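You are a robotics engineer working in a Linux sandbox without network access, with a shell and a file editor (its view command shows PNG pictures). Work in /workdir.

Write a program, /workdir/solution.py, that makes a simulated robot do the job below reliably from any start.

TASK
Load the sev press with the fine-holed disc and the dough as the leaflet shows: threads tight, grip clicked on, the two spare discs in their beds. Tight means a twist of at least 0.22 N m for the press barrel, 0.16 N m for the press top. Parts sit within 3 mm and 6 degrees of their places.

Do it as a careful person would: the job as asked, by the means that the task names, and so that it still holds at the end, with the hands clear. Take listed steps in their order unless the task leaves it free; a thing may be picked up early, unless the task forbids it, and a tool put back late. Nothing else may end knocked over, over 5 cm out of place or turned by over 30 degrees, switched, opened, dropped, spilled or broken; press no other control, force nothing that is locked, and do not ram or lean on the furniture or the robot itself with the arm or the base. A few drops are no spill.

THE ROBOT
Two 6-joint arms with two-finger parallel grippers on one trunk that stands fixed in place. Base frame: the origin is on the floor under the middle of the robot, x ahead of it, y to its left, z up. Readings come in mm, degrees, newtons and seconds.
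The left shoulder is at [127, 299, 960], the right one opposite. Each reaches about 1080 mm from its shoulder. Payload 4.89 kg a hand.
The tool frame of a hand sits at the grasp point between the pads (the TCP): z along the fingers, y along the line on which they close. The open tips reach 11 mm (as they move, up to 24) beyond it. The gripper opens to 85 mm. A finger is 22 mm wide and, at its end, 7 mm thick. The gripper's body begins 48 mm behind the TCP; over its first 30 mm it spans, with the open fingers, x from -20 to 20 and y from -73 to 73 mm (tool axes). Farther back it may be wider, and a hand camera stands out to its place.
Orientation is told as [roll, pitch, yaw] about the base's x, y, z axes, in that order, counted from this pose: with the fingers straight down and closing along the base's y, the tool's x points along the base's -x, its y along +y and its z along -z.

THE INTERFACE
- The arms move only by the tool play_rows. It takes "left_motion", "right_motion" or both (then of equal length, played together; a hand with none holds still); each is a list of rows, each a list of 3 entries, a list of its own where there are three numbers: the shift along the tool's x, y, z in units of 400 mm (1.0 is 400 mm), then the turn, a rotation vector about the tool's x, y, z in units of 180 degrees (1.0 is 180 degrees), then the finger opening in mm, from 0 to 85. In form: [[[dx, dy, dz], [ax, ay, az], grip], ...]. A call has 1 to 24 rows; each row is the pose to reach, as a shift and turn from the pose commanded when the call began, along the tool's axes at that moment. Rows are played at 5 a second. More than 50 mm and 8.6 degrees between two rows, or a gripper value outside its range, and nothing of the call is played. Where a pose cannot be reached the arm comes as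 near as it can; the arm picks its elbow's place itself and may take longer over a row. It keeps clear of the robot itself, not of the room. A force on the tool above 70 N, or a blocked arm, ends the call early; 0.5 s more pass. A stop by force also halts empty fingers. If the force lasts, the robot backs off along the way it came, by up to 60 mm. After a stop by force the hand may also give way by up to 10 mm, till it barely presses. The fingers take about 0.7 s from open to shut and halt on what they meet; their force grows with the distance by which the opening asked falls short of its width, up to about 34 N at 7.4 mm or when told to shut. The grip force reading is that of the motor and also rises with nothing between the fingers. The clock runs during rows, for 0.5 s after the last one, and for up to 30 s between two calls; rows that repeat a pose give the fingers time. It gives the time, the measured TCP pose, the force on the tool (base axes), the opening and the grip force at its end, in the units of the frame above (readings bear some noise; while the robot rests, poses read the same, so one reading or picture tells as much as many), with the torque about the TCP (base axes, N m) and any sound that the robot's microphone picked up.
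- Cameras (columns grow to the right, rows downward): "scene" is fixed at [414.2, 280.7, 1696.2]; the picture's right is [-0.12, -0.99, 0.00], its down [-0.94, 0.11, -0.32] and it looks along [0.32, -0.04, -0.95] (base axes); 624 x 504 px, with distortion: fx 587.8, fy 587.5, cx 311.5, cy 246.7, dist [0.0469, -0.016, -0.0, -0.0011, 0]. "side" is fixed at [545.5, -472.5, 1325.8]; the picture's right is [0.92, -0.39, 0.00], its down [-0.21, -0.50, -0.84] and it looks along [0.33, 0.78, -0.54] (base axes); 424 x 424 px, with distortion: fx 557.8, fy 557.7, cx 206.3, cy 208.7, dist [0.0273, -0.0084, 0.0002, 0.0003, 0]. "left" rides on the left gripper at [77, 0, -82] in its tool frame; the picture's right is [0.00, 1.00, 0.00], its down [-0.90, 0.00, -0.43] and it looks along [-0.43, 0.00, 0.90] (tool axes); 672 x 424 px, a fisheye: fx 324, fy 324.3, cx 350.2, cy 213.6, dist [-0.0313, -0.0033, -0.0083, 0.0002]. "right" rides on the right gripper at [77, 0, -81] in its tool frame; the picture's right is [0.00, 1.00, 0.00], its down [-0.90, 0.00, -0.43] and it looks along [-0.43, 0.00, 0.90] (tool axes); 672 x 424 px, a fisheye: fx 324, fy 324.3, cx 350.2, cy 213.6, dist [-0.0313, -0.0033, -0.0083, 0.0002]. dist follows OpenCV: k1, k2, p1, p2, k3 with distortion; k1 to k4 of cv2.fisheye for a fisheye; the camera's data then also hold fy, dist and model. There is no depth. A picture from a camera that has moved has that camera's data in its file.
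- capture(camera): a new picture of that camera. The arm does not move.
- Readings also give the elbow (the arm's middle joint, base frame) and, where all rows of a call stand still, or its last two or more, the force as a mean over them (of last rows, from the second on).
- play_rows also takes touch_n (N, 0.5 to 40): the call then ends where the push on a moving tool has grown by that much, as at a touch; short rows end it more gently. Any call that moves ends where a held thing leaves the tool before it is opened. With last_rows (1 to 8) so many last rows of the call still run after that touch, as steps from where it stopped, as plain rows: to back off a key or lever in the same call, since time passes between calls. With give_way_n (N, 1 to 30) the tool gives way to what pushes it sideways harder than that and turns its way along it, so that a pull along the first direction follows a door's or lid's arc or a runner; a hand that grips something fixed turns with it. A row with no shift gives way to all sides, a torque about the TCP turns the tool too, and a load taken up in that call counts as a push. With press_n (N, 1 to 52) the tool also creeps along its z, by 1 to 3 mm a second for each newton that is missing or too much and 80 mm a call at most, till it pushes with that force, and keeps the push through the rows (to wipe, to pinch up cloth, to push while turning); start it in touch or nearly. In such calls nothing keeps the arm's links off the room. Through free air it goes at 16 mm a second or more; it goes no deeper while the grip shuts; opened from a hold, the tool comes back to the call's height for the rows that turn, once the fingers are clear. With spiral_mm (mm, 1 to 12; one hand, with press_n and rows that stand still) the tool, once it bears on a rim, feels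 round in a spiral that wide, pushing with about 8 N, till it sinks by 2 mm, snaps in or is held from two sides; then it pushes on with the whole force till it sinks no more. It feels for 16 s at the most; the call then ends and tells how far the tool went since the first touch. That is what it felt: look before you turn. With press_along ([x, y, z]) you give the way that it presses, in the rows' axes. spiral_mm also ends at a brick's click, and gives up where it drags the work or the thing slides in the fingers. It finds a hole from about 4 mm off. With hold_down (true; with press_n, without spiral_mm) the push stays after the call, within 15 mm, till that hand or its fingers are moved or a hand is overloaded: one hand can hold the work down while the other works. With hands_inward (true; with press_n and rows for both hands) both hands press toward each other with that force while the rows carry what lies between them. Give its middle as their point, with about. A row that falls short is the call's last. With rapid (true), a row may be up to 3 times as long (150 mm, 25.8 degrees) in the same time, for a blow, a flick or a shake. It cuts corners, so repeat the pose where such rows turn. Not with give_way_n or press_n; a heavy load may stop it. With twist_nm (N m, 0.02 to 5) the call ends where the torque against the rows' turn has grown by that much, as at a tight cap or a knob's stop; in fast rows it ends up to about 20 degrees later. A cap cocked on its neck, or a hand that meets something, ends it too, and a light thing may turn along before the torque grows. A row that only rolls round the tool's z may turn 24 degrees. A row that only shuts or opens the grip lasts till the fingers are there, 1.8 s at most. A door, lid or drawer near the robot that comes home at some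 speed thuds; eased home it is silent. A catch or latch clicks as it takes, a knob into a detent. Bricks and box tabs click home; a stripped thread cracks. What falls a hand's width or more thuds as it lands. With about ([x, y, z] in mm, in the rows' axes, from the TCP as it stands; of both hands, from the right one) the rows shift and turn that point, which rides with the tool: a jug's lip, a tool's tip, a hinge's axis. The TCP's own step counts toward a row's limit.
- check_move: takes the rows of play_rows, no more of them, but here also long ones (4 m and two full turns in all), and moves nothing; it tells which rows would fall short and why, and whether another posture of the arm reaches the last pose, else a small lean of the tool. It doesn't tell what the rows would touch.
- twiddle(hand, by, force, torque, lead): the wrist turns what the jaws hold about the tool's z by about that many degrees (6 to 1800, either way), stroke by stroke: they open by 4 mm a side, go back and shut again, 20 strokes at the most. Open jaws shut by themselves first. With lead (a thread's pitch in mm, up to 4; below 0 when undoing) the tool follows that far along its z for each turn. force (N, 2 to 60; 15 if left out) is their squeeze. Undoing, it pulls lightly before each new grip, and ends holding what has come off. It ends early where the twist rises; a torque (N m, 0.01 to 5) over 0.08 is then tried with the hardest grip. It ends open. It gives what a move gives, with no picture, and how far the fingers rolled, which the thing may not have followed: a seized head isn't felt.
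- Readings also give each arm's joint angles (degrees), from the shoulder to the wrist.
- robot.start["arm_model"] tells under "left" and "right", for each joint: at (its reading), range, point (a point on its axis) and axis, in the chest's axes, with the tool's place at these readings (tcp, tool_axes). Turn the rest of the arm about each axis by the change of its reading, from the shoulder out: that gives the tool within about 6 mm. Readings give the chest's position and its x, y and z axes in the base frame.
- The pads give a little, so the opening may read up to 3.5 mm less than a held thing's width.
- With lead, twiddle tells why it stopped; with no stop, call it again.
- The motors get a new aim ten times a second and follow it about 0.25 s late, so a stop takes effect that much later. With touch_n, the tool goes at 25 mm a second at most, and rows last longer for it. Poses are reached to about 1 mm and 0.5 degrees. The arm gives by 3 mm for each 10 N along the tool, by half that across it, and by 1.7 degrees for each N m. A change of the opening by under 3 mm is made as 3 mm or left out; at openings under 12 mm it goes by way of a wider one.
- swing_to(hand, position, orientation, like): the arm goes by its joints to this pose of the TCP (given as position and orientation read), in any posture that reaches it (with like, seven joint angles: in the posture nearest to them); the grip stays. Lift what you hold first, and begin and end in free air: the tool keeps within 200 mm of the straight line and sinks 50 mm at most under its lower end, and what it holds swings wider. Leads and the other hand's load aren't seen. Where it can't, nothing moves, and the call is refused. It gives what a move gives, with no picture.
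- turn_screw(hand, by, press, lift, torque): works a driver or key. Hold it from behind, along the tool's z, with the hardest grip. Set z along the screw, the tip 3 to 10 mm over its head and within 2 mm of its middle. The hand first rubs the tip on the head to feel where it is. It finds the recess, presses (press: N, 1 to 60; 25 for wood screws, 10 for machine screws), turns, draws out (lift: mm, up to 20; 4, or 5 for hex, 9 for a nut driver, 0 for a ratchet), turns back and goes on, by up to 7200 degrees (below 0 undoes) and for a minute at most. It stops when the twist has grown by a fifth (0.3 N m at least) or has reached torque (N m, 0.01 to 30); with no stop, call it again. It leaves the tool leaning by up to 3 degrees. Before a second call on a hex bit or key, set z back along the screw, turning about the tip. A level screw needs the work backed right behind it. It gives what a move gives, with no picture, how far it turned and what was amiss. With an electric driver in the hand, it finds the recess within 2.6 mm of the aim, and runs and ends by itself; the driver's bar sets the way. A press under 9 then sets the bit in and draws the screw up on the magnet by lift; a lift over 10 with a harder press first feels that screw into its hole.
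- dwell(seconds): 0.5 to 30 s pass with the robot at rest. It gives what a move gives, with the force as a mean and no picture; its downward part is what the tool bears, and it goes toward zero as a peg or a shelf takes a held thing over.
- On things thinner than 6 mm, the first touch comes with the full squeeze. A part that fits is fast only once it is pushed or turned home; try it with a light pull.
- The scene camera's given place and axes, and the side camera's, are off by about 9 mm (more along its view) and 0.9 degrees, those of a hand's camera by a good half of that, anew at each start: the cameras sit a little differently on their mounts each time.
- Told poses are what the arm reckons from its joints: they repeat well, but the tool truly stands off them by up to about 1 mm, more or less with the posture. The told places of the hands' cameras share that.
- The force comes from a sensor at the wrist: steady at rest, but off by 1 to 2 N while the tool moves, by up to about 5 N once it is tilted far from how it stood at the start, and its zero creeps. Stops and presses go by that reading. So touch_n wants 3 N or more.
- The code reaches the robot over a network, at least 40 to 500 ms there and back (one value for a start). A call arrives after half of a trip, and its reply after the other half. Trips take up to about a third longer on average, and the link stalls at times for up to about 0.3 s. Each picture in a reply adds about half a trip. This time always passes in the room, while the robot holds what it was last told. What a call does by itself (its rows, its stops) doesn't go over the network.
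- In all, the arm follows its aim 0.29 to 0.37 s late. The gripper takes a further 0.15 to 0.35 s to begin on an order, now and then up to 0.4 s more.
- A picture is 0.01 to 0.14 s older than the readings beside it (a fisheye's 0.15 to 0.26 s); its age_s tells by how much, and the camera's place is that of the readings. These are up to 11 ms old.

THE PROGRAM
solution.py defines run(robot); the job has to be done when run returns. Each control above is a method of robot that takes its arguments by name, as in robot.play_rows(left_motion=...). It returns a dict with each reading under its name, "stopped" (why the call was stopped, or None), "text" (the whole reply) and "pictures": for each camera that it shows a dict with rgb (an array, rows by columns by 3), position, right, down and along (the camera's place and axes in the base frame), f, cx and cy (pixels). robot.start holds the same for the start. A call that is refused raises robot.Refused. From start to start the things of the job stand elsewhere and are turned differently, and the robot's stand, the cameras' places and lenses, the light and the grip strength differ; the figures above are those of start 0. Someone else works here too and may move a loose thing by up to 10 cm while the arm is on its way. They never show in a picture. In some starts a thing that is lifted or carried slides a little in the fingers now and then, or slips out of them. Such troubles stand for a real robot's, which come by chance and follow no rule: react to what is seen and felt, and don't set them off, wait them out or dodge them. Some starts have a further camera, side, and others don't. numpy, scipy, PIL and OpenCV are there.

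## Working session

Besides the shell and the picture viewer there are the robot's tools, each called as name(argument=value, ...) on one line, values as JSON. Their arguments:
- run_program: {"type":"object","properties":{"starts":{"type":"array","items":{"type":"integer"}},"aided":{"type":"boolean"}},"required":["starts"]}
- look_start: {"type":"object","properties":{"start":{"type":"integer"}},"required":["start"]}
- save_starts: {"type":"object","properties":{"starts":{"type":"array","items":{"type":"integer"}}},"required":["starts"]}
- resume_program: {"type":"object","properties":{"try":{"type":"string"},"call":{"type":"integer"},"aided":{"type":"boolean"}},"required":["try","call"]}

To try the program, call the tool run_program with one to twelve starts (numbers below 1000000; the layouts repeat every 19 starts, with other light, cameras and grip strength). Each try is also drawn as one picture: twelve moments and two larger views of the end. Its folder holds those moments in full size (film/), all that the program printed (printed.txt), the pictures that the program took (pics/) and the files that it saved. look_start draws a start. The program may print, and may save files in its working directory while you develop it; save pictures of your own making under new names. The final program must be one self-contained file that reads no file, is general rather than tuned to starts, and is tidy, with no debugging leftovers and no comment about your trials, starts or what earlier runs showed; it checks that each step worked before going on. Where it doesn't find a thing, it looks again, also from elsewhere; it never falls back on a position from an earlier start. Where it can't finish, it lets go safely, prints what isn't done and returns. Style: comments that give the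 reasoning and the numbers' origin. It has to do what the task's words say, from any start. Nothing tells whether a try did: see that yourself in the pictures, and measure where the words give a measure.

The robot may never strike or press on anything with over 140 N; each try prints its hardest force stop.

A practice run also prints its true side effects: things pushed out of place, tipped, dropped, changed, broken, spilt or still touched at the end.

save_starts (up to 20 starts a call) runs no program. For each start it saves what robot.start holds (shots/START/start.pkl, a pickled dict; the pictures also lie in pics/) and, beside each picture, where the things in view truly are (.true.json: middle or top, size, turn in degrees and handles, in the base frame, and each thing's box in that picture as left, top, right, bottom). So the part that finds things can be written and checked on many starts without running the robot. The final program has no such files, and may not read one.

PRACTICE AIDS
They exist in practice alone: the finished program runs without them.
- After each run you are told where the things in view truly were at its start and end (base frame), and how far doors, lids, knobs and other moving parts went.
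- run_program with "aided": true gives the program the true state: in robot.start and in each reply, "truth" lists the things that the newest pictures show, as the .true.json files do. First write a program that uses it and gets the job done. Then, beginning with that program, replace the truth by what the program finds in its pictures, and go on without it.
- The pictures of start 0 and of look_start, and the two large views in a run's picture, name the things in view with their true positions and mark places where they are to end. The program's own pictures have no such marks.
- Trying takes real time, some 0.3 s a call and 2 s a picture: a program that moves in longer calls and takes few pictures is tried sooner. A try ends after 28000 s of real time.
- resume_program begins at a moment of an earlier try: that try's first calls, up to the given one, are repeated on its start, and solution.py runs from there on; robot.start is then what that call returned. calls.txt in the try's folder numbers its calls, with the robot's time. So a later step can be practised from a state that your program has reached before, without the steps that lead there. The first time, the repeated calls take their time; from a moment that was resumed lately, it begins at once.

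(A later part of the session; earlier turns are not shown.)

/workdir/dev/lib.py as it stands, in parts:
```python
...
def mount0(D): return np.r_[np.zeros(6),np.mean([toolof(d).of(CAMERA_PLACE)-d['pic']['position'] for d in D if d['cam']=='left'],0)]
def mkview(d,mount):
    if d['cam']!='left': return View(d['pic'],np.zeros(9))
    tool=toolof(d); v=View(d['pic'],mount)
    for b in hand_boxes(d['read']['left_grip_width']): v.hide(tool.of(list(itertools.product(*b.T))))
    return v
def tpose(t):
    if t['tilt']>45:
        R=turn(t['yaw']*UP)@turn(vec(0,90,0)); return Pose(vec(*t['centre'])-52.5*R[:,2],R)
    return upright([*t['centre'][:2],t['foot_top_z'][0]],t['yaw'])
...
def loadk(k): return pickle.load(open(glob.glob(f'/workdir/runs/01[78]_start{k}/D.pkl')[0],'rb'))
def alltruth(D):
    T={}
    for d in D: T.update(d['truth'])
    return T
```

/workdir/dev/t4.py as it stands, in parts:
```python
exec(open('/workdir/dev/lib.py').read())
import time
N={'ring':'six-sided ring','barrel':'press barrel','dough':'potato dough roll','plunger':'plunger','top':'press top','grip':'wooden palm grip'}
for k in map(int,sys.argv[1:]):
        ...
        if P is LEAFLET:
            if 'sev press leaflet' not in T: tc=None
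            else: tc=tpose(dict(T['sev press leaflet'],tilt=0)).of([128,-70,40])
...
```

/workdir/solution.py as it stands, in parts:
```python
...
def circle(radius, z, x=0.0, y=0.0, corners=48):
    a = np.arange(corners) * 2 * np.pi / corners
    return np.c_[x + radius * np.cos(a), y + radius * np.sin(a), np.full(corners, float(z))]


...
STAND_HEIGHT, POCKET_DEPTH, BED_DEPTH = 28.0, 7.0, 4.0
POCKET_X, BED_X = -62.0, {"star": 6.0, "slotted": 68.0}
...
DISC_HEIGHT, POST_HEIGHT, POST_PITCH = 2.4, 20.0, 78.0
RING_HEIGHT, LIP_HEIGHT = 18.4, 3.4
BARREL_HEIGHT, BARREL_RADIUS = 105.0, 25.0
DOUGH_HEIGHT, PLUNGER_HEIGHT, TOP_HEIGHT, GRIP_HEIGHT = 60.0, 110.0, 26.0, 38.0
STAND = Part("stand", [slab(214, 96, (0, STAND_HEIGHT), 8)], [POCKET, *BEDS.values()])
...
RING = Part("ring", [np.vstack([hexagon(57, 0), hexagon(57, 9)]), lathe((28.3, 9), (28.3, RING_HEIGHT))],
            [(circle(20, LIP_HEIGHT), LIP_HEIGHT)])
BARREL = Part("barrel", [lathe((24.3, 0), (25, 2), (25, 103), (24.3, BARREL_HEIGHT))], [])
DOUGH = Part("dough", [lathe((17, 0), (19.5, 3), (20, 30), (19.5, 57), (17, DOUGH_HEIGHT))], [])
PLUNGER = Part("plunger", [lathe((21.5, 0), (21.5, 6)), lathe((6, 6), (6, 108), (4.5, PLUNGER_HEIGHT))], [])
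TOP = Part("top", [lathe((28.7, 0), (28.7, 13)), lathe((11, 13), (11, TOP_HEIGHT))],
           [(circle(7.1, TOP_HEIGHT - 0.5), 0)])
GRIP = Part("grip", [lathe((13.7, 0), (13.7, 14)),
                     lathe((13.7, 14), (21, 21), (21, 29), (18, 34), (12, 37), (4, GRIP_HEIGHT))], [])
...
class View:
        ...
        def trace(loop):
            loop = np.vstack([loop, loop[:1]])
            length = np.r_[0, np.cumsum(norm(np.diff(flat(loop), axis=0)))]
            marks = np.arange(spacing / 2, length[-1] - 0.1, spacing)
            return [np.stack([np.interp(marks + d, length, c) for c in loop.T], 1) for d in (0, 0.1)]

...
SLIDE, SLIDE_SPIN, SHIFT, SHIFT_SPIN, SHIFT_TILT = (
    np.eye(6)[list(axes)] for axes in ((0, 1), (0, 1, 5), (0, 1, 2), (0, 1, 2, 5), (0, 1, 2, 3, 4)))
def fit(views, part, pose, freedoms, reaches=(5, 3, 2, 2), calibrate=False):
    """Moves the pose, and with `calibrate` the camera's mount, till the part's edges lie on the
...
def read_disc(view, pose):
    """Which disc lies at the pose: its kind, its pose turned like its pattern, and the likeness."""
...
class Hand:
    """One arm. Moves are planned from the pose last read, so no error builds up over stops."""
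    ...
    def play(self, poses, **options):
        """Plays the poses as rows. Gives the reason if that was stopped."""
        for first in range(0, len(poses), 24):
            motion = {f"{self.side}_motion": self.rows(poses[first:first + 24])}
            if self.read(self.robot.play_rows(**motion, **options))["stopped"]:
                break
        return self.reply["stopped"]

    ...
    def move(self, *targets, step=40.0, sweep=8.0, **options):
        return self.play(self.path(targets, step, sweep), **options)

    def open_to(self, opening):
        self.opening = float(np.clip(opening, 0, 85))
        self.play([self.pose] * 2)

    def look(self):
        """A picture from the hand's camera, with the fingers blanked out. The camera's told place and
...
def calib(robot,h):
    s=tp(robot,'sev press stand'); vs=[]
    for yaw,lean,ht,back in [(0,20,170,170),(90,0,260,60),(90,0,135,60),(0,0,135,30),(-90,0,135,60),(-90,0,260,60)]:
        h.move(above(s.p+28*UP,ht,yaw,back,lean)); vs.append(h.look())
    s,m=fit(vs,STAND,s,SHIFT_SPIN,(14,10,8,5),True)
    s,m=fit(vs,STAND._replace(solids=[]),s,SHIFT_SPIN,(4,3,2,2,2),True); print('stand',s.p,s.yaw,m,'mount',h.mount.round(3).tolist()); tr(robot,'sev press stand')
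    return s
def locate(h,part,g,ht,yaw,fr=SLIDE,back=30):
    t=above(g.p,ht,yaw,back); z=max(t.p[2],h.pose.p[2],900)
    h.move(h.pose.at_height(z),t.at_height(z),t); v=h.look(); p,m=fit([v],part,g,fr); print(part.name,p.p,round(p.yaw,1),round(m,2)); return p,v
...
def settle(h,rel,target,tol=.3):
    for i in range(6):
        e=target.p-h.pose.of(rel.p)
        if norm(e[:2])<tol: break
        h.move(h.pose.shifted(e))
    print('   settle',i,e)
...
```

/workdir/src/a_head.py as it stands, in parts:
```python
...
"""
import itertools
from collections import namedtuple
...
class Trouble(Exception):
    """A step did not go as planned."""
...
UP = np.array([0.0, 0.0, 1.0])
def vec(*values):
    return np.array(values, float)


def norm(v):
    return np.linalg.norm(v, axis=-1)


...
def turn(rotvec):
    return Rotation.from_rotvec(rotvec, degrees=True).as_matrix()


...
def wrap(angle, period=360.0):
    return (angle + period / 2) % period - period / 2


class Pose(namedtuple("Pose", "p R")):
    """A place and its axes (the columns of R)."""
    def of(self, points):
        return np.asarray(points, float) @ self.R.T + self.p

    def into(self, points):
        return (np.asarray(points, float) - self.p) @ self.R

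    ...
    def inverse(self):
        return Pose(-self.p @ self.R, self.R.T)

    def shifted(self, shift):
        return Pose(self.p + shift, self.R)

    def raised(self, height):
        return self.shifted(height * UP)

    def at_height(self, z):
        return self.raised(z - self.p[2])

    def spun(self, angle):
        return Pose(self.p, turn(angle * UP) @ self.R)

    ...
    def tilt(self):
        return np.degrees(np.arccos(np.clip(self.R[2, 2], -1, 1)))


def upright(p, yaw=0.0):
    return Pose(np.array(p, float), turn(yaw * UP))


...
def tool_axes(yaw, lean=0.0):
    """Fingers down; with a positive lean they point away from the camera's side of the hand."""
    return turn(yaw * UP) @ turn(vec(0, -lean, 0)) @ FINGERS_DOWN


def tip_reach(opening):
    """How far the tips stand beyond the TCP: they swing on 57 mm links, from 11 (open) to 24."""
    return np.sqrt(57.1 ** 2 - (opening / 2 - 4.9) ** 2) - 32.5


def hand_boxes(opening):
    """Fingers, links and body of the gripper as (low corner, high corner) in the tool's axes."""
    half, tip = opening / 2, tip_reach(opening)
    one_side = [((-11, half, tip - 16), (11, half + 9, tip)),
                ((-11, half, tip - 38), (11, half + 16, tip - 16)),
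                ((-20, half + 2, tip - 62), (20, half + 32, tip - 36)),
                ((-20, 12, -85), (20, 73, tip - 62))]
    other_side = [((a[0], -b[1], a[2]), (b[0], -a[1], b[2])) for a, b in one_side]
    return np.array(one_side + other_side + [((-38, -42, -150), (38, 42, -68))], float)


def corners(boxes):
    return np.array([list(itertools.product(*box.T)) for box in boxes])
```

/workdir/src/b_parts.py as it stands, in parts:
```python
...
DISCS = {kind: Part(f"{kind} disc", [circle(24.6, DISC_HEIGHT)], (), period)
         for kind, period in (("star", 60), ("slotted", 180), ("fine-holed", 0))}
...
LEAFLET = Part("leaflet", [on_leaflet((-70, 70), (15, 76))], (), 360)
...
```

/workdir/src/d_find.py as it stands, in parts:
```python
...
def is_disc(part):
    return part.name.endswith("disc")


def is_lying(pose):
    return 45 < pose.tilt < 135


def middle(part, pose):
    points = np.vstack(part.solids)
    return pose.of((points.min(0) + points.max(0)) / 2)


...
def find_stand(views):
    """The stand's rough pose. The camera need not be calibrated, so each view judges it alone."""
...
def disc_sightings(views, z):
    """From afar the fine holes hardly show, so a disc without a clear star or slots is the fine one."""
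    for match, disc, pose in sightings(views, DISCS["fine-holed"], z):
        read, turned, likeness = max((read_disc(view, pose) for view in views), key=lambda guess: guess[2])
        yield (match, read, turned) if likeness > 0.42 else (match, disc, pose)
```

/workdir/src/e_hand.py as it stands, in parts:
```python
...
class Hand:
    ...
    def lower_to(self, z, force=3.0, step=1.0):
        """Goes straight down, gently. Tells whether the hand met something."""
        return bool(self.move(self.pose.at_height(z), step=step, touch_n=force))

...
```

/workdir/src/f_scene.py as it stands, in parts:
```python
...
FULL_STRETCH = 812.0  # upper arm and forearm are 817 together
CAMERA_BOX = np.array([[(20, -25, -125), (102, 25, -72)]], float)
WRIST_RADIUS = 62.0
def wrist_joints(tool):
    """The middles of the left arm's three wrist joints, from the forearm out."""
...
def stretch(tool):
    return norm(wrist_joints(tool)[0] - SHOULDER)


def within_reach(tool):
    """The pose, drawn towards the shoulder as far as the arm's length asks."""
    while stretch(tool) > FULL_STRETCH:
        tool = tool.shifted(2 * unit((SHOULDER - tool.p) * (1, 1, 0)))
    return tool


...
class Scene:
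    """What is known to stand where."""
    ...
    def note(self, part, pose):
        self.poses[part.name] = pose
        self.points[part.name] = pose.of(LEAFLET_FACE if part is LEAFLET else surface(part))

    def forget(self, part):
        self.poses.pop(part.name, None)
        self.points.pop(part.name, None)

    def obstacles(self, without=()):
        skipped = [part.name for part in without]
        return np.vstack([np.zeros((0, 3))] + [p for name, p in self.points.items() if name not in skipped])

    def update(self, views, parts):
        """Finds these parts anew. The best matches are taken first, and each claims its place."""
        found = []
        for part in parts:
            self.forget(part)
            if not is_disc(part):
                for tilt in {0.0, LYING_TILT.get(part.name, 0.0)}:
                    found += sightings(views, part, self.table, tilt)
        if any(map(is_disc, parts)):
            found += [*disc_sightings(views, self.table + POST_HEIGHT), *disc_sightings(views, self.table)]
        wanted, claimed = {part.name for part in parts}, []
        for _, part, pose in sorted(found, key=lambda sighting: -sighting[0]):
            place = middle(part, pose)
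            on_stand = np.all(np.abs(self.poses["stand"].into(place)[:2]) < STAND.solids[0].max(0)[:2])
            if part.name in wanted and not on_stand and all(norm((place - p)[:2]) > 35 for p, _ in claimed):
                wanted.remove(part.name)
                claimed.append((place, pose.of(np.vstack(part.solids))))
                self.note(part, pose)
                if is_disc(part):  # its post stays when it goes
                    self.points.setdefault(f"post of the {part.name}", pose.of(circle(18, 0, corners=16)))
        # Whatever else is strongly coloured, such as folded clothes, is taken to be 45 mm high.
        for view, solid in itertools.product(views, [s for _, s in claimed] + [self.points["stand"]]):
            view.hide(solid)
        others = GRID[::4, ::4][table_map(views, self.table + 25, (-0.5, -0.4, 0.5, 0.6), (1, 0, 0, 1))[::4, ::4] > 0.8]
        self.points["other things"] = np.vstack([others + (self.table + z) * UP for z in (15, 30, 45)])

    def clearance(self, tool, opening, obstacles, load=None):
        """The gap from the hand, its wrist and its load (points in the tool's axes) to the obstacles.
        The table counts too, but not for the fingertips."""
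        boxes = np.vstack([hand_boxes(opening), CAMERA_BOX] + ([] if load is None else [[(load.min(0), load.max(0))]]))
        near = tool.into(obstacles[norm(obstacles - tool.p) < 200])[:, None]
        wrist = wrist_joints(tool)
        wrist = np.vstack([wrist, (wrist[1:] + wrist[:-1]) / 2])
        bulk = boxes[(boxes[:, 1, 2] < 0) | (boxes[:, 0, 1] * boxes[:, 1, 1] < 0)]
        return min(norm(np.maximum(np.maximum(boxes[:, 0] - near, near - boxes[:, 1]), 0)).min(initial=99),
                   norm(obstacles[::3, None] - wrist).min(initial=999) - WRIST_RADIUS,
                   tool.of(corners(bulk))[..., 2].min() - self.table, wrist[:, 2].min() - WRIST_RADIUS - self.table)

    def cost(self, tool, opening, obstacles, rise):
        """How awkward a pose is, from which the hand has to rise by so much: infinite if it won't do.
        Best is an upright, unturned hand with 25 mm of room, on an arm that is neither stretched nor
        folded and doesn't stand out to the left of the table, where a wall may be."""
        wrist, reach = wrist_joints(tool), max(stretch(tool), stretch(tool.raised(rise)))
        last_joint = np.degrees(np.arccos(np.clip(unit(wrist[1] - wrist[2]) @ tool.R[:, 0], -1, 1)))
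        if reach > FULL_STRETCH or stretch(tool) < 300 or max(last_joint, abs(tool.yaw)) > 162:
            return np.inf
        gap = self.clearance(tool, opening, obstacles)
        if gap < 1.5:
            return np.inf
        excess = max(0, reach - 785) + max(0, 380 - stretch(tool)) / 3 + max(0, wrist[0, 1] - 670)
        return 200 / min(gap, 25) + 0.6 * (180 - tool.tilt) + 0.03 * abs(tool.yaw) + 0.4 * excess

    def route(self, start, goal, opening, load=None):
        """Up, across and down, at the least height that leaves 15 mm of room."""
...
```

```bash
cd /workdir && python3 - <<'EOF'
s=open('/workdir/src/f_scene.py').read()
a=s.index('        boxes = np.vstack([hand_boxes(opening), CAMERA_BOX]'); b=s.index('    def cost(')
s=s[:a]+'''        bulk = [CAMERA_BOX] if load is None else [CAMERA_BOX, (load.min(0), load.max(0))]
        low, high = np.vstack([hand_boxes(opening), bulk]).transpose(1, 0, 2)
        near = tool.into(obstacles[norm(obstacles - tool.p) < 200])[:, None]
        wrist = wrist_joints(tool)
        wrist = np.vstack([wrist, (wrist[1:] + wrist[:-1]) / 2])
        return min(norm(near - np.clip(near, low, high)).min(initial=np.inf),
                   norm(obstacles[::3, None] - wrist).min(initial=np.inf) - WRIST_RADIUS,
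                   tool.of(corners(np.array(bulk, float)))[..., 2].min() - self.table,
                   wrist[:, 2].min() - WRIST_RADIUS - self.table)

'''+s[b:]
s=s.replace("CAMERA_BOX = np.array([[(20, -25, -125), (102, 25, -72)]], float)","CAMERA_BOX = ((20, -25, -125), (102, 25, -72))")
s=s.replace('''        for part in parts:
            self.forget(part)
''','''        for part in parts:
            self.poses.pop(part.name, None)
''')
open('/workdir/src/f_scene.py','w').write(s)
s=open('/workdir/src/a_head.py').read()
s=s.replace("((-20, 12, -85), (20, 73, tip - 62))","((-20, 0, -85), (20, 73, tip - 62))")
open('/workdir/src/a_head.py','w').write(s)
EOF
cat > src/g_work.py <<'EOF'
# ---------------------------------------------------------------- taking, carrying and fitting

# How a part is held: the jaws' reading, the height on the part's axis that comes between the pads,
# and how far the tips reach past that point.
Hold = namedtuple("Hold", "width height past")
HOLDS = {"ring": Hold(56.3, 14.5, 4),  # by its round neck, clear of the six-sided foot
         "barrel": Hold(49.5, 90, 15),  # any deeper, and its rim would meet the knuckles
         "dough": Hold(33, 48, 10),
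         "plunger": Hold(12, 97, 12),
         "top": Hold(57.3, 12, 2.5),  # barely, since the rod comes up through it towards the palm
         "grip": Hold(41.6, 25, 10),
         **{disc.name: Hold(48.8, 1.2, 3.2) for disc in DISCS.values()}}
LYING_HOLDS = {"barrel": Hold(49.5, 66, 8), "dough": Hold(33, 38, 8),
               "plunger": Hold(12, 62, 7), "grip": Hold(41.6, 25, 8)}
Grasp = namedtuple("Grasp", "hold yaw lean flipped")

# Places for the TCP from which the camera sees the table's working area, 300 mm above it.
VIEWPOINTS = [((700, 400), 0, 0), ((700, 100), 0, 0), ((870, 130), 0, 10), ((880, 400), 0, 5)]
OTHER_VIEWPOINTS = [((790, 440), -70, -10), ((780, 230), -70, -5), ((760, 100), 70, -5), ((760, 440), 70, 0)]
# Where a part that has caught on a rim is tried next; the seats have about 0.9 mm of play.
FEELING_OFFSETS = np.vstack([np.zeros(3), circle(1.0, 0, corners=6), circle(2.0, 0, corners=12)])


def end_for_end(part, pose):
    """A part whose ends are alike, described with the other end as its underside."""
    return pose @ Pose(np.vstack(part.solids)[:, 2].max() * UP, turn(vec(180, 0, 0)))


def jaw_gap(hold):
    """The opening with which the jaws go round a part; the dough is 7 mm wider than it reads."""
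    return hold.width + (14 if hold.width > 40 else 24)


def quarter_heading(pose):
    return np.degrees(np.arctan2(pose.R[1, 2], pose.R[0, 2]))


class Worker:
    """The left hand's skills."""

    def __init__(self, robot):
        self.hand, self.scene = Hand(robot, "left"), Scene()
        self.loose = [*DISCS.values(), RING, BARREL, DOUGH, PLUNGER, TOP, GRIP]
        self.held = None  # the part in the hand
        self.in_hand = self.taken_from = None  # its pose in the tool's axes, and where it stood

    # ---- moving and looking

    def travel(self, goal):
        hand = self.hand
        load = self.in_hand.of(np.vstack(self.held.solids)) if self.held else None
        stopped = hand.play(self.scene.route(hand.pose, goal, max(hand.width, hand.opening), load))
        if stopped or norm(hand.pose.p - goal.p) > 8:
            raise Trouble(f"the hand did not arrive ({stopped})")

    def look_at(self, point, yaw, height=45.0):
        """A picture with the open hand at least so high over the point, and higher if things are in the way."""
        tool = within_reach(Pose(point + height * UP, tool_axes(yaw)))
        while self.scene.clearance(tool, 85, self.scene.obstacles()) < 18:
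            tool = within_reach(tool.raised(8))
        self.hand.opening = 85
        self.travel(tool)
        return self.hand.look()

    def overview(self, viewpoints, height=300.0):
        views = []
        for (x, y), yaw, lean in viewpoints:
            self.travel(within_reach(Pose(vec(x, y, self.scene.table + height), tool_axes(yaw, lean))))
            self.hand.opening = 85
            views.append(self.hand.look())
        return views

    def survey(self, part):
        """Looks the table over for the loose parts; from other sides too, if this one is missing."""
        for viewpoints in (VIEWPOINTS, OTHER_VIEWPOINTS):
            self.scene.update(self.overview(viewpoints), self.loose)
            if part.name in self.scene.poses:
                return
        raise Trouble(f"the {part.name} is not to be seen")

    def calibrate(self):
        """Fits the stand and the camera's mount together. Views with the hand turned both ways show the
        mount's shift; views from two heights show its tilt. The high ones also tell where it is safe to
        go low."""
        self.hand.mount[:6] = 0
        far = self.overview(VIEWPOINTS)
        try:
            stand = find_stand(far)
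        except Trouble:
            far = self.overview(OTHER_VIEWPOINTS)
            stand = find_stand(far)
        x, y, _ = stand.p
        views = self.overview([((x, y + 17), 90, 0), ((x - 40, y), 0, 20), ((x, y - 17), -90, 0)], 200)
        stand, match = fit(far + views, STAND, stand, SHIFT_SPIN, (10, 8, 6, 4, 3, 2), calibrate=True)
        if match < 0.75:
            raise Trouble("the views of the stand disagree")
        self.scene.table = stand.p[2]
        self.scene.note(STAND, stand)
        self.scene.update(far, [*self.loose, LEAFLET])
        views += [self.look_at(stand.p + STAND_HEIGHT * UP, yaw, 55) for yaw in (-90, 0, 90)]
        # The stand's outer edges are rounded; its recesses are sharp.
        stand, match = fit(views, STAND._replace(solids=[]), stand, SHIFT_SPIN, (6, 4, 3, 2, 2, 2), calibrate=True)
        if match < 0.7:
            raise Trouble("the views of the stand disagree")
        self.scene.shift_table(stand.p[2] - self.scene.table)
        self.scene.note(STAND, stand)

    # ---- taking a part

    def tool_for(self, part, pose, grasp):
        """The tool's pose for a grasp. Over a lying part the yaw counts from its axis."""
        hold, lean, yaw = grasp.hold, np.radians(grasp.lean), grasp.yaw
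        if is_lying(pose):
            yaw = wrap(yaw + quarter_heading(pose))
        point = (end_for_end(part, pose) if grasp.flipped else pose).of((0, 0, hold.height))
        corner = hold.past * np.cos(lean) + 11 * abs(np.sin(lean))  # of a tip, below that point
        if not is_lying(pose):
            point[2] += corner - hold.past
        point[2] = max(point[2], self.scene.table + 0.5 + corner)
        axes = tool_axes(yaw, grasp.lean)
        return Pose(point - (tip_reach(hold.width) - hold.past) * axes[:, 2], axes)

    def plan(self, part, grasps, targets, rise, receivers=()):
        """The least awkward pair of a grasp and one of the (penalty, pose) at which the part may end."""
        pose, opening = self.scene.poses[part.name], jaw_gap(grasps[0].hold)
        round_part, round_target = self.scene.obstacles([part]), self.scene.obstacles([part, *receivers])
        tools = [self.tool_for(part, pose, grasp) for grasp in grasps]
        costs = [self.scene.cost(tool, opening, round_part, 45) for tool in tools]
        least, best = np.inf, None
        for index in np.argsort(costs):
            if costs[index] + 8 >= least:  # no pose costs less than 8
                break
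            grasp = grasps[index]
            tool_on_part = (end_for_end(part, pose) if grasp.flipped else pose).inverse() @ tools[index]
            for penalty, target in targets:
                total = costs[index] + penalty + self.scene.cost(target @ tool_on_part, opening, round_target, rise)
                if total < least:
                    least, best = total, (grasp, target)
        if best is None:
            raise Trouble(f"there is no room to take the {part.name}")
        return best

    def take(self, part, grasp):
        """Looks at the part from just above, since it may have been moved, and then grips it."""
        hand, pose = self.hand, self.scene.poses[part.name]
        tool = self.tool_for(part, pose, grasp)
        hover = tool.at_height(self.scene.points[part.name][:, 2].max() + 42)
        while self.scene.clearance(within_reach(hover), 85, self.scene.obstacles()) < 8:
            hover = hover.raised(8)
        hand.opening = 85
        self.travel(within_reach(hover))
        view = hand.look()
        pose, match = locate([view], part, pose)
        if is_disc(part):
            read, pose, likeness = read_disc(view, pose)
            match = match if read is part and likeness > 0.4 else 0.0
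        if match < LEAST_MATCH:
            self.scene.poses.pop(part.name)
            raise Trouble(f"the {part.name} is not where it was")
        self.scene.note(part, pose)
        tool = self.tool_for(part, pose, grasp)
        hand.opening = jaw_gap(grasp.hold)
        hand.move(within_reach(tool.at_height(hand.pose.p[2])), step=2)
        if hand.move(tool.raised(4), step=5, touch_n=5):
            raise Trouble(f"the hand met something over the {part.name}")
        hand.settle(tool)
        self.grip(part, grasp.hold)
        self.taken_from = end_for_end(part, pose) if grasp.flipped else pose
        in_hand = hand.pose.inverse() @ self.taken_from
        self.in_hand = in_hand.shifted(in_hand.of((0, 0, grasp.hold.height)) * (0, -1, 0))  # the jaws centre it
        self.held = part
        self.scene.forget(part)
        if hand.move(hand.pose.raised(12), step=5):
            raise Trouble(f"the {part.name} did not come up")

    def grip(self, part, hold):
        hand = self.hand
        if part is DOUGH:  # it weighs under 1 N and dents from 7 N on; each mm adds about 2 N
            for opening in hold.width + vec(0.5, -0.5, -1.5):
                hand.open_to(opening + 5)  # the jaws make no change under 3 mm
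                hand.open_to(opening)
                if hand.squeeze > 3.3:
                    break
        else:
            hand.open_to(hold.width - 9)  # 7.4 mm short gives the full force
        if abs(hand.width - hold.width) > 3.5 or hand.squeeze < 2:
            raise Trouble(f"the jaws missed the {part.name}")

    def fetch(self, part, seat, rise, receivers):
        """Takes the part in a way that suits its seat. Gives the seat, turned as the part will be."""
        if part.name not in self.scene.poses:
            self.survey(part)
        if is_lying(self.scene.poses[part.name]):
            self.stand_up(part)
        leans = (0,) if is_disc(part) else (0, 10, 20, 30)  # leaning lengthens the reach by 4 mm a degree
        grasps = [Grasp(HOLDS[part.name], yaw, lean, False) for yaw in range(-150, 151, 10) for lean in leans]
        targets = [(0, seat.spun(angle)) for angle in range(0, 360, part.period or 20)]
        grasp, target = self.plan(part, grasps, targets, rise, receivers)
        self.take(part, grasp)
        return target

    def stand_up(self, part):
        """Takes a lying part with the hand leaning one way and sets it on end by leaning the other way."""
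        here = middle(part, self.scene.poses[part.name])
        # A part may lie over the table's edge. What is between the things on it is table for sure.
        hull = cv2.convexHull(np.array([p.mean(0)[:2] for name, p in self.scene.points.items()
                                        if name in self.scene.poses], np.float32))
        others = self.scene.obstacles([part])
        others = others[others[:, 2] < self.scene.table + 50, :2]
        spots = GRID[::10, ::10, :2].reshape(-1, 2)
        spots = [spot for spot in spots[np.argsort(norm(spots - here[:2]))]
                 if cv2.pointPolygonTest(hull, tuple(spot), True) > 8 and norm(others - spot).min() > 42]
        targets = [(0.05 * norm(spot - here[:2]), upright((*spot, self.scene.table), yaw))
                   for spot in spots[:24:4] for yaw in range(0, 360, 30)]
        grasps = [Grasp(LYING_HOLDS[part.name], yaw, lean, flipped) for yaw in (0, 180)
                  for lean in (-55, -45, -30, 30) for flipped in {False, LYING_TILT[part.name] == 90}]
        grasp, target = self.plan(part, grasps, targets, 60)
        self.take(part, grasp)
        tool = self.carry(target, 22)
        self.hand.move(tool.raised(5), step=5)
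        if not self.hand.lower_to(tool.p[2] - 6):
            raise Trouble(f"the {part.name} found no table under it")
        self.scene.note(part, upright((*(self.hand.pose @ self.in_hand).p[:2], self.scene.table)))
        self.release(jaw_gap(grasp.hold))

    # ---- putting it in

    def carry(self, target, height):
        """Brings the held part over its target and looks whether it has slid in the jaws. Gives the
        tool's pose that puts it at the target."""
        hand, part = self.hand, self.held
        self.travel(within_reach(target.raised(height) @ self.in_hand.inverse()))
        if hand.squeeze < 1.5 or part is not DOUGH and hand.width < hand.opening + 3:
            raise Trouble(f"the {part.name} has slipped out")
        self.check_hold(hand.look())
        return target @ self.in_hand.inverse()

    def check_hold(self, view):
        hand, part = self.hand, self.held
        believed = hand.pose @ self.in_hand
        freedoms = np.vstack([np.c_[hand.pose.R.T, np.zeros((3, 3))], np.r_[0, 0, 0, hand.pose.R[:, 1]]])
        seen, match = fit([view], part, believed, freedoms, (3, 2, 2))
        return believed, seen, match

    def insert(self, tool, depth):
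        """Lowers the held part into a seat of that depth, till the tool is at this pose. Where it catches
        on the rim, it is lifted and tried a little aside: rubbing would drag the light stand along."""
        hand = self.hand
        for offset in FEELING_OFFSETS:
            hand.settle(tool.raised(depth + 3).shifted(offset), self.in_hand.p)
            met = hand.lower_to(tool.p[2] - 3)
            if hand.pose.p[2] - tool.p[2] < depth / 2:
                return met
            hand.move(hand.pose.raised(3))
        raise Trouble(f"the {self.held.name} does not go in")

    def release(self, opening):
        self.hand.open_to(opening)
        self.held = None

    def let_go(self):
        """After trouble: puts what is still held back where it stood, and opens the jaws."""
        hand, part = self.hand, self.held
        if part and hand.squeeze > 1.5 and (part is DOUGH or hand.width > hand.opening + 3):
            tool = self.taken_from @ self.in_hand.inverse()
            with contextlib.suppress(Trouble):
                self.travel(within_reach(tool.raised(22)))
            hand.lower_to(tool.p[2] - 3, step=2)
            self.scene.note(part, self.taken_from)
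        self.release(hand.width + 12)

    def screw_on(self, part, pose, torque):
        """Turns a part that rests on its thread clockwise till it is tight. Gives how far it sank."""
        hand, hold, sunk = self.hand, HOLDS[part.name], 0.0
        tool = self.tool_for(part, pose, Grasp(hold, 150, 0, False))
        hand.opening = jaw_gap(hold)
        self.travel(within_reach(tool.at_height(hand.pose.p[2])))
        for _ in range(8):  # three turns seat it, and it may take one more to catch the thread
            hand.move(tool.at_height(hand.pose.p[2]), step=8)
            hand.settle(tool.raised(-sunk))
            self.grip(part, hold)
            height = hand.pose.p[2]
            # The thread runs at 0.04 N m; a regrip alone changes the reading by up to 0.1.
            seated = hand.move(hand.pose.spun(-250), sweep=6, press_n=5, twist_nm=0.14)
            sunk += height - hand.pose.p[2]
            tight = seated and self.tighten(torque)
            hand.open_to(jaw_gap(hold))
            if tight:
                return sunk
        raise Trouble(f"the {part.name} does not tighten")

    def tighten(self, torque):
        """Turns on in small steps and reads the torque at rest. It climbs slowly over the last 25
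        degrees of a thread, then by 0.1 N m a degree."""
        hand = self.hand
        while hand.torque[2] < torque and hand.pose.yaw > -155:
            angle = -4 if hand.torque[2] < 0.18 else -2
            hand.play([hand.pose.spun(angle / 2)] + [hand.pose.spun(angle)] * 2)
        return hand.torque[2] >= torque

    def feel_top(self, point):
        """Sets the shut fingertips on what should end at this point. Gives the height at which they meet it."""
        hand, reach = self.hand, tip_reach(0)
        tools = [Pose(point - reach * axes[:, 2], axes) for axes in (tool_axes(0, lean) for lean in (0, 3, 6))]
        tool = next((t for t in tools if stretch(t.raised(10)) < FULL_STRETCH), tools[-1])
        self.travel(within_reach(tool.raised(32)))
        hand.open_to(0)
        hand.settle(within_reach(tool.raised(20)))
        if not hand.move(tool.raised(-8), step=1.5, touch_n=3):
            raise Trouble("the fingers met nothing")
        return hand.pose.p[2] - tool.p[2] + point[2]


EOF
cat > src/h_job.py <<'EOF'
# ---------------------------------------------------------------- the job

# Heights above the ring's underside. Each thread first bears 6 mm (three turns) short of its seat.
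THREAD_TRAVEL = 6.0
BARREL_SEAT = LIP_HEIGHT + DISC_HEIGHT
BARREL_RIM = BARREL_SEAT + BARREL_HEIGHT
PLUNGER_SEAT = BARREL_SEAT + DOUGH_HEIGHT
ROD_TIP = PLUNGER_SEAT + PLUNGER_HEIGHT
TOP_SKIRT, GRIP_SOCKET = 11.0, 12.5  # how far each goes over what it is put on
# Twice what counts as tight (0.22 and 0.16 N m), since the reading includes friction elsewhere.
BARREL_TORQUE, TOP_TORQUE = 0.5, 0.38
PRESS = [STAND, RING, BARREL, PLUNGER, TOP, GRIP]


class Job(Worker):
    """The leaflet's steps. Each raises Trouble unless it has seen or felt that it worked."""

    def in_press(self, height):
        return self.scene.poses["ring"].raised(height)

    def fitted(self, part, pose):
        self.loose = [other for other in self.loose if other is not part]
        self.scene.note(part, pose)

    def built(self):
        return [part for part in PRESS if all(part is not other for other in self.loose)]

    def inspect(self, point):
        """Two close views from unlike sides, beginning with the nearer."""
        return [self.look_at(point, yaw) for yaw in sorted((-60, 60), key=lambda a: abs(a - self.hand.pose.yaw))]

    def lay_disc(self, disc, seat, rim):
        """The jaws don't fit in a seat with the disc, so they stop on the rim and let it down from there."""
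        hand = self.hand
        target = self.fetch(disc, seat.at_height(rim + 2), 30, self.built())
        tool = self.carry(target, 25).at_height(rim + tip_reach(hand.width))
        hand.settle(tool.raised(4), self.in_hand.p)
        hand.lower_to(tool.p[2] - 3, step=0.7)
        hand.settle(tool.at_height(hand.pose.p[2] + 0.8), self.in_hand.p)
        self.release(hand.width + 7)

    def stow_disc(self, kind):
        disc, stand = DISCS[kind], self.scene.poses["stand"]
        bed = stand @ upright((BED_X[kind], 0, STAND_HEIGHT - BED_DEPTH))
        self.lay_disc(disc, bed, stand.p[2] + STAND_HEIGHT)
        pose, match = fit(self.inspect(bed.p + 10 * UP), disc, bed, SLIDE)
        if match < 0.4 or norm(pose.p - bed.p) > 2.2:
            raise Trouble(f"the {disc.name} is not in its bed")
        self.fitted(disc, pose)

    def seat_ring(self):
        pocket = self.scene.poses["stand"] @ upright((POCKET_X, 0, STAND_HEIGHT - POCKET_DEPTH))
        target = self.fetch(RING, pocket, 35, self.built())
        self.insert(self.carry(target, 30), POCKET_DEPTH)
        self.release(self.hand.width + 10)
        pose, match = fit(self.inspect(pocket.p + RING_HEIGHT * UP), RING, pocket, SLIDE_SPIN)
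        if match < 0.5 or norm(pose.p - pocket.p) > 3:
            raise Trouble("the ring is not in its pocket")
        self.fitted(RING, pose)

    def load_disc(self):
        disc, seat = DISCS["fine-holed"], self.in_press(LIP_HEIGHT)
        self.lay_disc(disc, seat, self.in_press(RING_HEIGHT).p[2])
        views = self.inspect(self.in_press(RING_HEIGHT).p)
        self.fitted(disc, seat)

    def set_barrel(self):
        bearing = BARREL_SEAT + THREAD_TRAVEL
        target = self.fetch(BARREL, self.in_press(bearing), 35, self.built())
        self.insert(self.carry(target, 30), RING_HEIGHT - bearing)
        self.fitted(BARREL, upright((self.hand.pose @ self.in_hand).p))
        self.release(jaw_gap(HOLDS["barrel"]))

    def follow_press(self, part, height, top):
        """Finds the press's axis anew by its uppermost part, which should be at this height."""
        pose, match = fit(self.inspect(self.in_press(top).p), part, self.in_press(height), SLIDE)
        if match < 0.55:
            raise Trouble(f"the {part.name} is not in its place")
        self.scene.note(RING, self.scene.poses["ring"].shifted(pose.p - self.in_press(height).p))
        self.scene.note(part, pose)

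    def screw_barrel(self):
        sunk = self.screw_on(BARREL, self.scene.poses["barrel"], BARREL_TORQUE)
        self.follow_press(BARREL, BARREL_SEAT, BARREL_RIM)

    def load_dough(self):
        hand, hold = self.hand, HOLDS["dough"]
        # The rim would wedge the tips shut on the dough, so they stop 4 mm above it.
        depth = hold.height - hold.past - 7
        target = self.fetch(DOUGH, self.in_press(BARREL_RIM - depth), depth + 20, self.built())
        self.insert(self.carry(target, depth + 20), depth)
        self.release(50)
        self.fitted(DOUGH, self.in_press(BARREL_SEAT))
        self.follow_press(BARREL, BARREL_SEAT, BARREL_RIM)

    def load_plunger(self):
        hand = self.hand
        target = self.fetch(PLUNGER, self.in_press(BARREL_RIM - 2), 22, self.built())
        tool = self.carry(target, 22)
        self.insert(tool, 2.4)  # below the bore's chamfer it is a push fit
        hand.lower_to(tool.p[2] + 2 - (BARREL_RIM - PLUNGER_SEAT) - 2, force=25, step=3)
        self.fitted(PLUNGER, self.in_press(PLUNGER_SEAT))
        self.release(40)

    def seat_plunger(self):
        hand, tip = self.hand, self.in_press(ROD_TIP).p
        goal = hand.pose.p[2] * 0 + tip[2] - self.feel_top(tip) + hand.pose.p[2]
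        for _ in range(8):
            if hand.pose.p[2] < goal + 1:
                break
            hand.lower_to(goal - 1, force=30, step=2)
        else:
            raise Trouble("the plunger does not go down to the dough")
        hand.move(hand.pose.raised(20), step=5)
        self.follow_press(BARREL, BARREL_SEAT, ROD_TIP - 15)

    def set_top(self):
        bearing = BARREL_RIM - TOP_SKIRT + THREAD_TRAVEL
        to_tip = ROD_TIP - bearing
        target = self.fetch(TOP, self.in_press(bearing), to_tip + 16, self.built())
        tool = self.carry(target, to_tip + 16)
        self.insert(tool.raised(to_tip - TOP_SKIRT - 10), 10)
        self.hand.lower_to(tool.p[2] + 9, step=4)
        self.insert(tool, TOP_SKIRT - THREAD_TRAVEL)
        self.fitted(TOP, upright((self.hand.pose @ self.in_hand).p))
        self.release(jaw_gap(HOLDS["top"]))

    def screw_top(self):
        sunk = self.screw_on(TOP, self.scene.poses["top"], TOP_TORQUE)
        self.follow_press(TOP._replace(recesses=()), BARREL_RIM - TOP_SKIRT, ROD_TIP - 15)

    def set_grip(self):
        target = self.fetch(GRIP, self.in_press(ROD_TIP - GRIP_SOCKET), GRIP_SOCKET + 16, self.built())
        self.insert(self.carry(target, GRIP_SOCKET + 16), GRIP_SOCKET)
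        self.fitted(GRIP, target)
        self.release(jaw_gap(HOLDS["grip"]))

    def click_grip(self):
        hand = self.hand
        self.feel_top(self.in_press(ROD_TIP - GRIP_SOCKET + GRIP_HEIGHT).p)
        for force in range(10, 53, 6):  # no harder than it takes, since the dough bears it
            hand.play([hand.pose] * 8, press_n=force)
            if hand.reply.get("heard"):
                break
        else:
            raise Trouble("the grip does not click")
        hand.move(hand.pose.raised(25), step=5)
        self.inspect(self.in_press(ROD_TIP + 25).p)

    def steps(self):
        return [("finding the stand", self.calibrate),
                ("star disc into its bed", lambda: self.stow_disc("star")),
                ("slotted disc into its bed", lambda: self.stow_disc("slotted")),
                ("ring into the stand", self.seat_ring),
                ("fine-holed disc into the ring", self.load_disc),
                ("barrel into the ring", self.set_barrel),
                ("barrel screwed tight", self.screw_barrel),
                ("dough into the barrel", self.load_dough),
                ("plunger into the barrel", self.load_plunger),
                ("plunger down on the dough", self.seat_plunger),
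                ("top over the rod", self.set_top),
                ("top screwed tight", self.screw_top),
                ("grip onto the rod", self.set_grip),
                ("grip clicked on", self.click_grip)]

    def attempt(self, name, step):
        for _ in range(4):
            try:
                step()
                return True
            except (Trouble, self.hand.robot.Refused) as trouble:
                print(f"{name}: {trouble}")
                self.let_go()
        return False


def run(robot):
    right = Hand(robot, "right")
    right.move(Pose(vec(480, -330, 1080), tool_axes(0)), step=40)  # beside its shoulder, out of the way
    job = Job(robot)
    steps = job.steps()
    while steps and job.attempt(*steps[0]):
        steps.pop(0)
    with contextlib.suppress(Trouble):
        job.travel(Pose(vec(600, 400, job.scene.table + 300), tool_axes(0)))
    print("Not done: " + "; ".join(name for name, _ in steps) if steps else "The sev press is loaded.")
EOF
python3 - <<'EOF'
s=open('/workdir/src/f_scene.py').read()
s=s.replace('''    def obstacles(self''','''    def shift_table(self, rise):
        self.table += rise
        self.poses = {name: pose.raised(rise) for name, pose in self.poses.items()}

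    def obstacles(self''')
open('/workdir/src/f_scene.py','w').write(s)
s=open('/workdir/src/a_head.py').read()
s=s.replace("import itertools","import contextlib\nimport itertools")
open('/workdir/src/a_head.py','w').write(s)
EOF
cat > dev/trace.py <<'EOF'


# ======== development tracer (not part of the final program)
import pickle,traceback,sys,time
np.set_printoptions(precision=1,suppress=True,linewidth=250)
LOG=open('log.txt','w'); _print=print
def log(*a): _print(*a,file=LOG,flush=True)
def print(*a): log('PRINT',*a); _print(*[str(x)[:150] for x in a])
TN={'ring':'six-sided ring','barrel':'press barrel','dough':'potato dough roll','top':'press top','grip':'wooden palm grip','stand':'sev press stand'}
def fmt(x):
    if isinstance(x,Pose): return '<%s y%.1f t%.1f>'%(x.p,x.yaw,x.tilt)
    if isinstance(x,Part): return x.name
    if isinstance(x,Grasp): return 'G(%d,%d,%d)'%(x.yaw,x.lean,x.flipped)
    if isinstance(x,(float,np.floating)): return '%.2f'%x
    if isinstance(x,tuple): return '('+' '.join(map(fmt,x))+')'
    if isinstance(x,list): return '[%d]'%len(x)
    if isinstance(x,(View,Worker,Scene,Hand)) or callable(x): return ''
    return str(x)
class Spy:
    def __init__(s,robot):
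        s._r=robot; s.start=robot.start; s.Refused=robot.Refused; s.D=[]; s.last=robot.start; s.n=0; s.T={}
    def __getattr__(s,k):
        def f(**kw):
            r=getattr(s._r,k)(**kw); s.n+=1
            fr=sys._getframe(1); names=[]
            while fr and len(names)<7: names.append(fr.f_code.co_name); fr=fr.f_back
            who='<'.join([n for n in names if n not in('play','move','w','<lambda>','attempt')][:2])
            if k=='capture':
                T={t['name']:t for t in r.get('truth') or []}
                pic=dict(r['pictures'][kw['camera']]); pic['png']=cv2.imencode('.png',np.asarray(pic.pop('rgb'),np.uint8))[1]
                J=JOB[0]
                s.D.append(dict(n=s.n,who=who,cam=kw['camera'],pic=pic,read={a:b for a,b in s.last.items() if a.startswith('left')},truth=T,mount=J.hand.mount.copy(),held=J.held and J.held.name,in_hand=J.in_hand and tuple(J.in_hand),poses={a:tuple(b) for a,b in J.scene.poses.items()},step=STEP[0]))
                log('[%d] capture #%d'%(s.n,len(s.D)-1),who)
                for n,t in T.items():
                    o=s.T.get(n)
                    if 'shirt' not in n and o and (norm(vec(*o['centre'])-t['centre'])>1.8 or abs(o['tilt']-t['tilt'])>1): log('      TRUE',n,t['centre'],t['yaw'],t['tilt'],t['foot_top_z']); s.T[n]=t
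                    s.T.setdefault(n,t)
            elif 'left_position' in r:
                s.last=r
                log('[%d]'%s.n,who,vec(*r['left_position']),vec(*r['left_orientation']),'F',vec(*r['left_ft_force']),'T',r['left_wrist_torque'][2],'w',r['left_grip_width'],r['left_grip_force'],('HEARD '+str(r['heard'])) if r.get('heard') else '',('touch' if 'changed by as much' in r['stopped'] else 'STOP '+r['stopped']) if r.get('stopped') else '')
            return r
        return f
JOB=[None]; STEP=['']; QUIET=[0]
def traced(f,name,quiet=False):
    def w(*a,**k):
        if a and isinstance(a[0],Worker): JOB[0]=a[0]
        if name=='attempt': STEP[0]=a[1]; log('=====',a[1],'t=%.0f'%a[0].hand.reply['time'])
        t=time.process_time(); QUIET[0]+=quiet
        try: r=f(*a,**k)
        finally: QUIET[0]-=quiet
        if not QUIET[0] and name!='attempt': log('   >',name,' '.join(fmt(x) for x in a if not(isinstance(x,np.ndarray) and x.ndim>1)),'->',fmt(r),'%.1fs'%(time.process_time()-t))
        if name=='update':
            for n,p in a[0].poses.items(): log('        ',n,fmt(p))
        if name=='calibrate': log('   mount',a[0].hand.mount.round(2).tolist())
        return r
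    return w
for _c,_ns in ((Job,'attempt calibrate plan check_hold insert screw_on feel_top'),):
    for _n in _ns.split():
        if hasattr(_c,_n): setattr(_c,_n,traced(getattr(_c,_n),_n,_n=='check_hold'))
Scene.update=traced(Scene.update,'update',True)
for _n,_q in (('fit',0),('locate',1),('find_stand',1),('read_disc',0)): globals()[_n]=traced(globals()[_n],_n,_q)
_run=run
def run(robot):
    robot=Spy(robot)
    try: _run(robot)
    except Exception: log(traceback.format_exc()); _print(traceback.format_exc()[-700:])
    pickle.dump(robot.D,open('D.pkl','wb'))
EOF
cat > dev/build.sh <<'EOF'
cd /workdir; cat src/[a-h]_*.py > solution.py; [ "$1" = dbg ] && cat dev/trace.py >> solution.py; python3 -m pyflakes solution.py 2>/dev/null; python3 -m py_compile solution.py; wc -l solution.py
EOF
cat > dev/t5.py <<'EOF'
exec(open('/workdir/dev/lib.py').read())
import time
class Stop(Exception): pass
for k in map(int,sys.argv[1:]):
    D=loadk(k); m=mount0(D); vs=[mkview(d,m) for d in D[:4]]; T=alltruth(D); t0=time.time(); out=[]
    t=tpose(T['sev press stand']); s=find_stand(vs); assert norm(s.p-t.p)<15 and abs(wrap(s.yaw-t.yaw))<3
    fit(vs,STAND,t,np.zeros((0,6)),(10,8,6,4,3,2,2),True)
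    J=Job.__new__(Job); J.scene=Scene(); J.loose=[*DISCS.values(), RING, BARREL, DOUGH, PLUNGER, TOP, GRIP]; J.scene.note(STAND,t); J.scene.update(vs,J.loose+[LEAFLET])
    TN={'ring':'six-sided ring','barrel':'press barrel','dough':'potato dough roll','top':'press top','grip':'wooden palm grip'}
    for P in J.loose+[LEAFLET]:
        if P.name not in J.scene.poses: out.append('MISSING '+P.name)
        elif P is not LEAFLET and norm(middle(P,J.scene.poses[P.name])-T[TN.get(P.name,P.name)]['centre'])>6: out.append('OFF '+P.name)
    if 'leaflet' not in J.scene.poses and 'sev press leaflet' in T: J.scene.note(LEAFLET,tpose(dict(T['sev press leaflet'],tilt=0))@upright((128,-96,0)))
    ring=t@upright((POCKET_X,0,21))
    def plan(part,grasps,targets,rise,receivers=()):
        g,tg=Worker.plan(J,part,grasps,targets,rise,receivers); pose=J.scene.poses[part.name]; tool=J.tool_for(part,pose,g)
        t2=tg@(end_for_end(part,pose) if g.flipped else pose).inverse()@tool
        out.append('%s %d/%d g%d>%d/%d g%d'%(part.name[:3],tool.yaw,g.lean,min(99,J.scene.clearance(tool,jaw_gap(g.hold),J.scene.obstacles([part]))),t2.yaw,180-t2.tilt+.5,min(99,J.scene.clearance(t2,jaw_gap(g.hold),J.scene.obstacles([part,*receivers])))))
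        if is_lying(pose): out.append('@%d,%d y%d'%(*tg.p[:2],max(wrist_joints(tool)[0,1],wrist_joints(t2)[0,1]))); J.scene.note(part,tg)
        else: J.fitted(part,tg)
        raise Stop
    J.plan=plan
    for P,seat,rise in [(DISCS['star'],t@upright((6,0,30)),30),(DISCS['slotted'],t@upright((68,0,30)),30),(RING,ring,35),(DISCS['fine-holed'],ring.raised(20),30),(BARREL,ring.raised(12),35),(BARREL,ring.raised(12),35),(DOUGH,ring.raised(80),51),(PLUNGER,ring.raised(109),22),(TOP,ring.raised(106),86),(GRIP,ring.raised(163),28)]:
        if not any(P is q for q in J.loose): continue
        try: J.fetch(P,seat,rise,J.built())
        except Stop: pass
        except Exception as e: out.append('FAIL '+repr(e))
    print(k,'|'.join(o for o in out if not(o[:3] in('sta','slo','fin','rin','top','gri','dou','plu') and '/0 g' in o.split('>')[0] and int(o.split('>')[0].split('g')[-1])>10)),'%.0fs'%(time.time()-t0),flush=True)
EOF
sh dev/build.sh dbg; par(){ (OMP_NUM_THREADS=1 python3 -W ignore $1 $(seq 19 27) > tmp/a.txt 2>&1 &  OMP_NUM_THREADS=1 python3 -W ignore $1 $(seq 28 37) > tmp/b.txt 2>&1; wait); cat tmp/a.txt tmp/b.txt; }; par dev/t5.py
```

```text
1260 solution.py
19 OFF barrel|bar -13/-45 g43>59/45 g36|@660,440 y535|bar 0/0 g73>10/0 g68|dou -9/30 g20>0/30 g99 11s
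20 bar -9/-30 g27>0/60 g20|@800,480 y585|bar 0/0 g62>9/0 g68 11s
21 bar 108/30 g27>-29/60 g47|@680,460 y478|bar 0/0 g92>-3/0 g68 11s
22 bar -106/-55 g32>0/35 g77|@720,460 y558|bar 0/0 g91>2/0 g68 11s
23 bar 47/30 g47>0/60 g45|@660,440 y562|bar 0/0 g91>0/0 g68|dou -19/10 g44>0/10 g99 12s
24 bar 0/0 g86>0/0 g68|dou -19/10 g44>0/10 g99 11s
25 bar -7/-45 g51>29/45 g54|@680,440 y554|bar 0/0 g99>-9/0 g68 12s
26 bar 81/30 g47>0/60 g29|@640,500 y615|bar 0/0 g85>-7/0 g68 12s
27 bar 70/30 g10>-120/60 g23|@920,260 y278|bar 0/0 g60>0/0 g68 11s
28 bar -13/-45 g32>0/45 g54|@720,460 y559|bar 0/0 g83>5/0 g68|gri -130/20 g12>-4/20 g41 11s
29 bar -25/30 g31>-90/60 g31|@760,420 y598|bar 0/0 g59>0/0 g68 12s
30 bar -50/30 g47>-60/60 g41|@720,420 y626|bar 0/0 g73>-7/0 g66|plu 0/10 g33>-7/10 g55|top 0/10 g83>-7/10 g15|gri 0/10 g45>-7/10 g41 12s
31 bar -72/-55 g39>29/35 g24|@740,500 y535|bar 0/0 g58>-3/0 g68 11s
32 bar 0/0 g78>2/0 g68|dou 0/10 g54>2/10 g99 11s
33 bar -11/-30 g44>29/60 g20|@800,420 y524|bar 0/0 g66>-1/0 g68 11s
34 bar 135/-45 g53>0/45 g28|@940,420 y670|bar -19/0 g29>5/0 g68|dou -19/30 g44>5/30 g99|plu -9/10 g34>-4/10 g55 11s
35 bar -60/-45 g29>0/45 g42|@780,480 y579|bar 0/0 g59>4/0 g68 11s
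36 MISSING leaflet|bar -90/-55 g34>0/35 g77|@720,440 y543|bar 0/0 g97>10/0 g68|plu -9/10 g75>0/10 g55 11s
37 MISSING leaflet|rin 0/10 g38>87/10 g36|bar -49/-30 g33>0/60 g20|@840,460 y571|bar 0/0 g75>4/0 g68|plu 9/20 g23>-5/20 g55 11s
```

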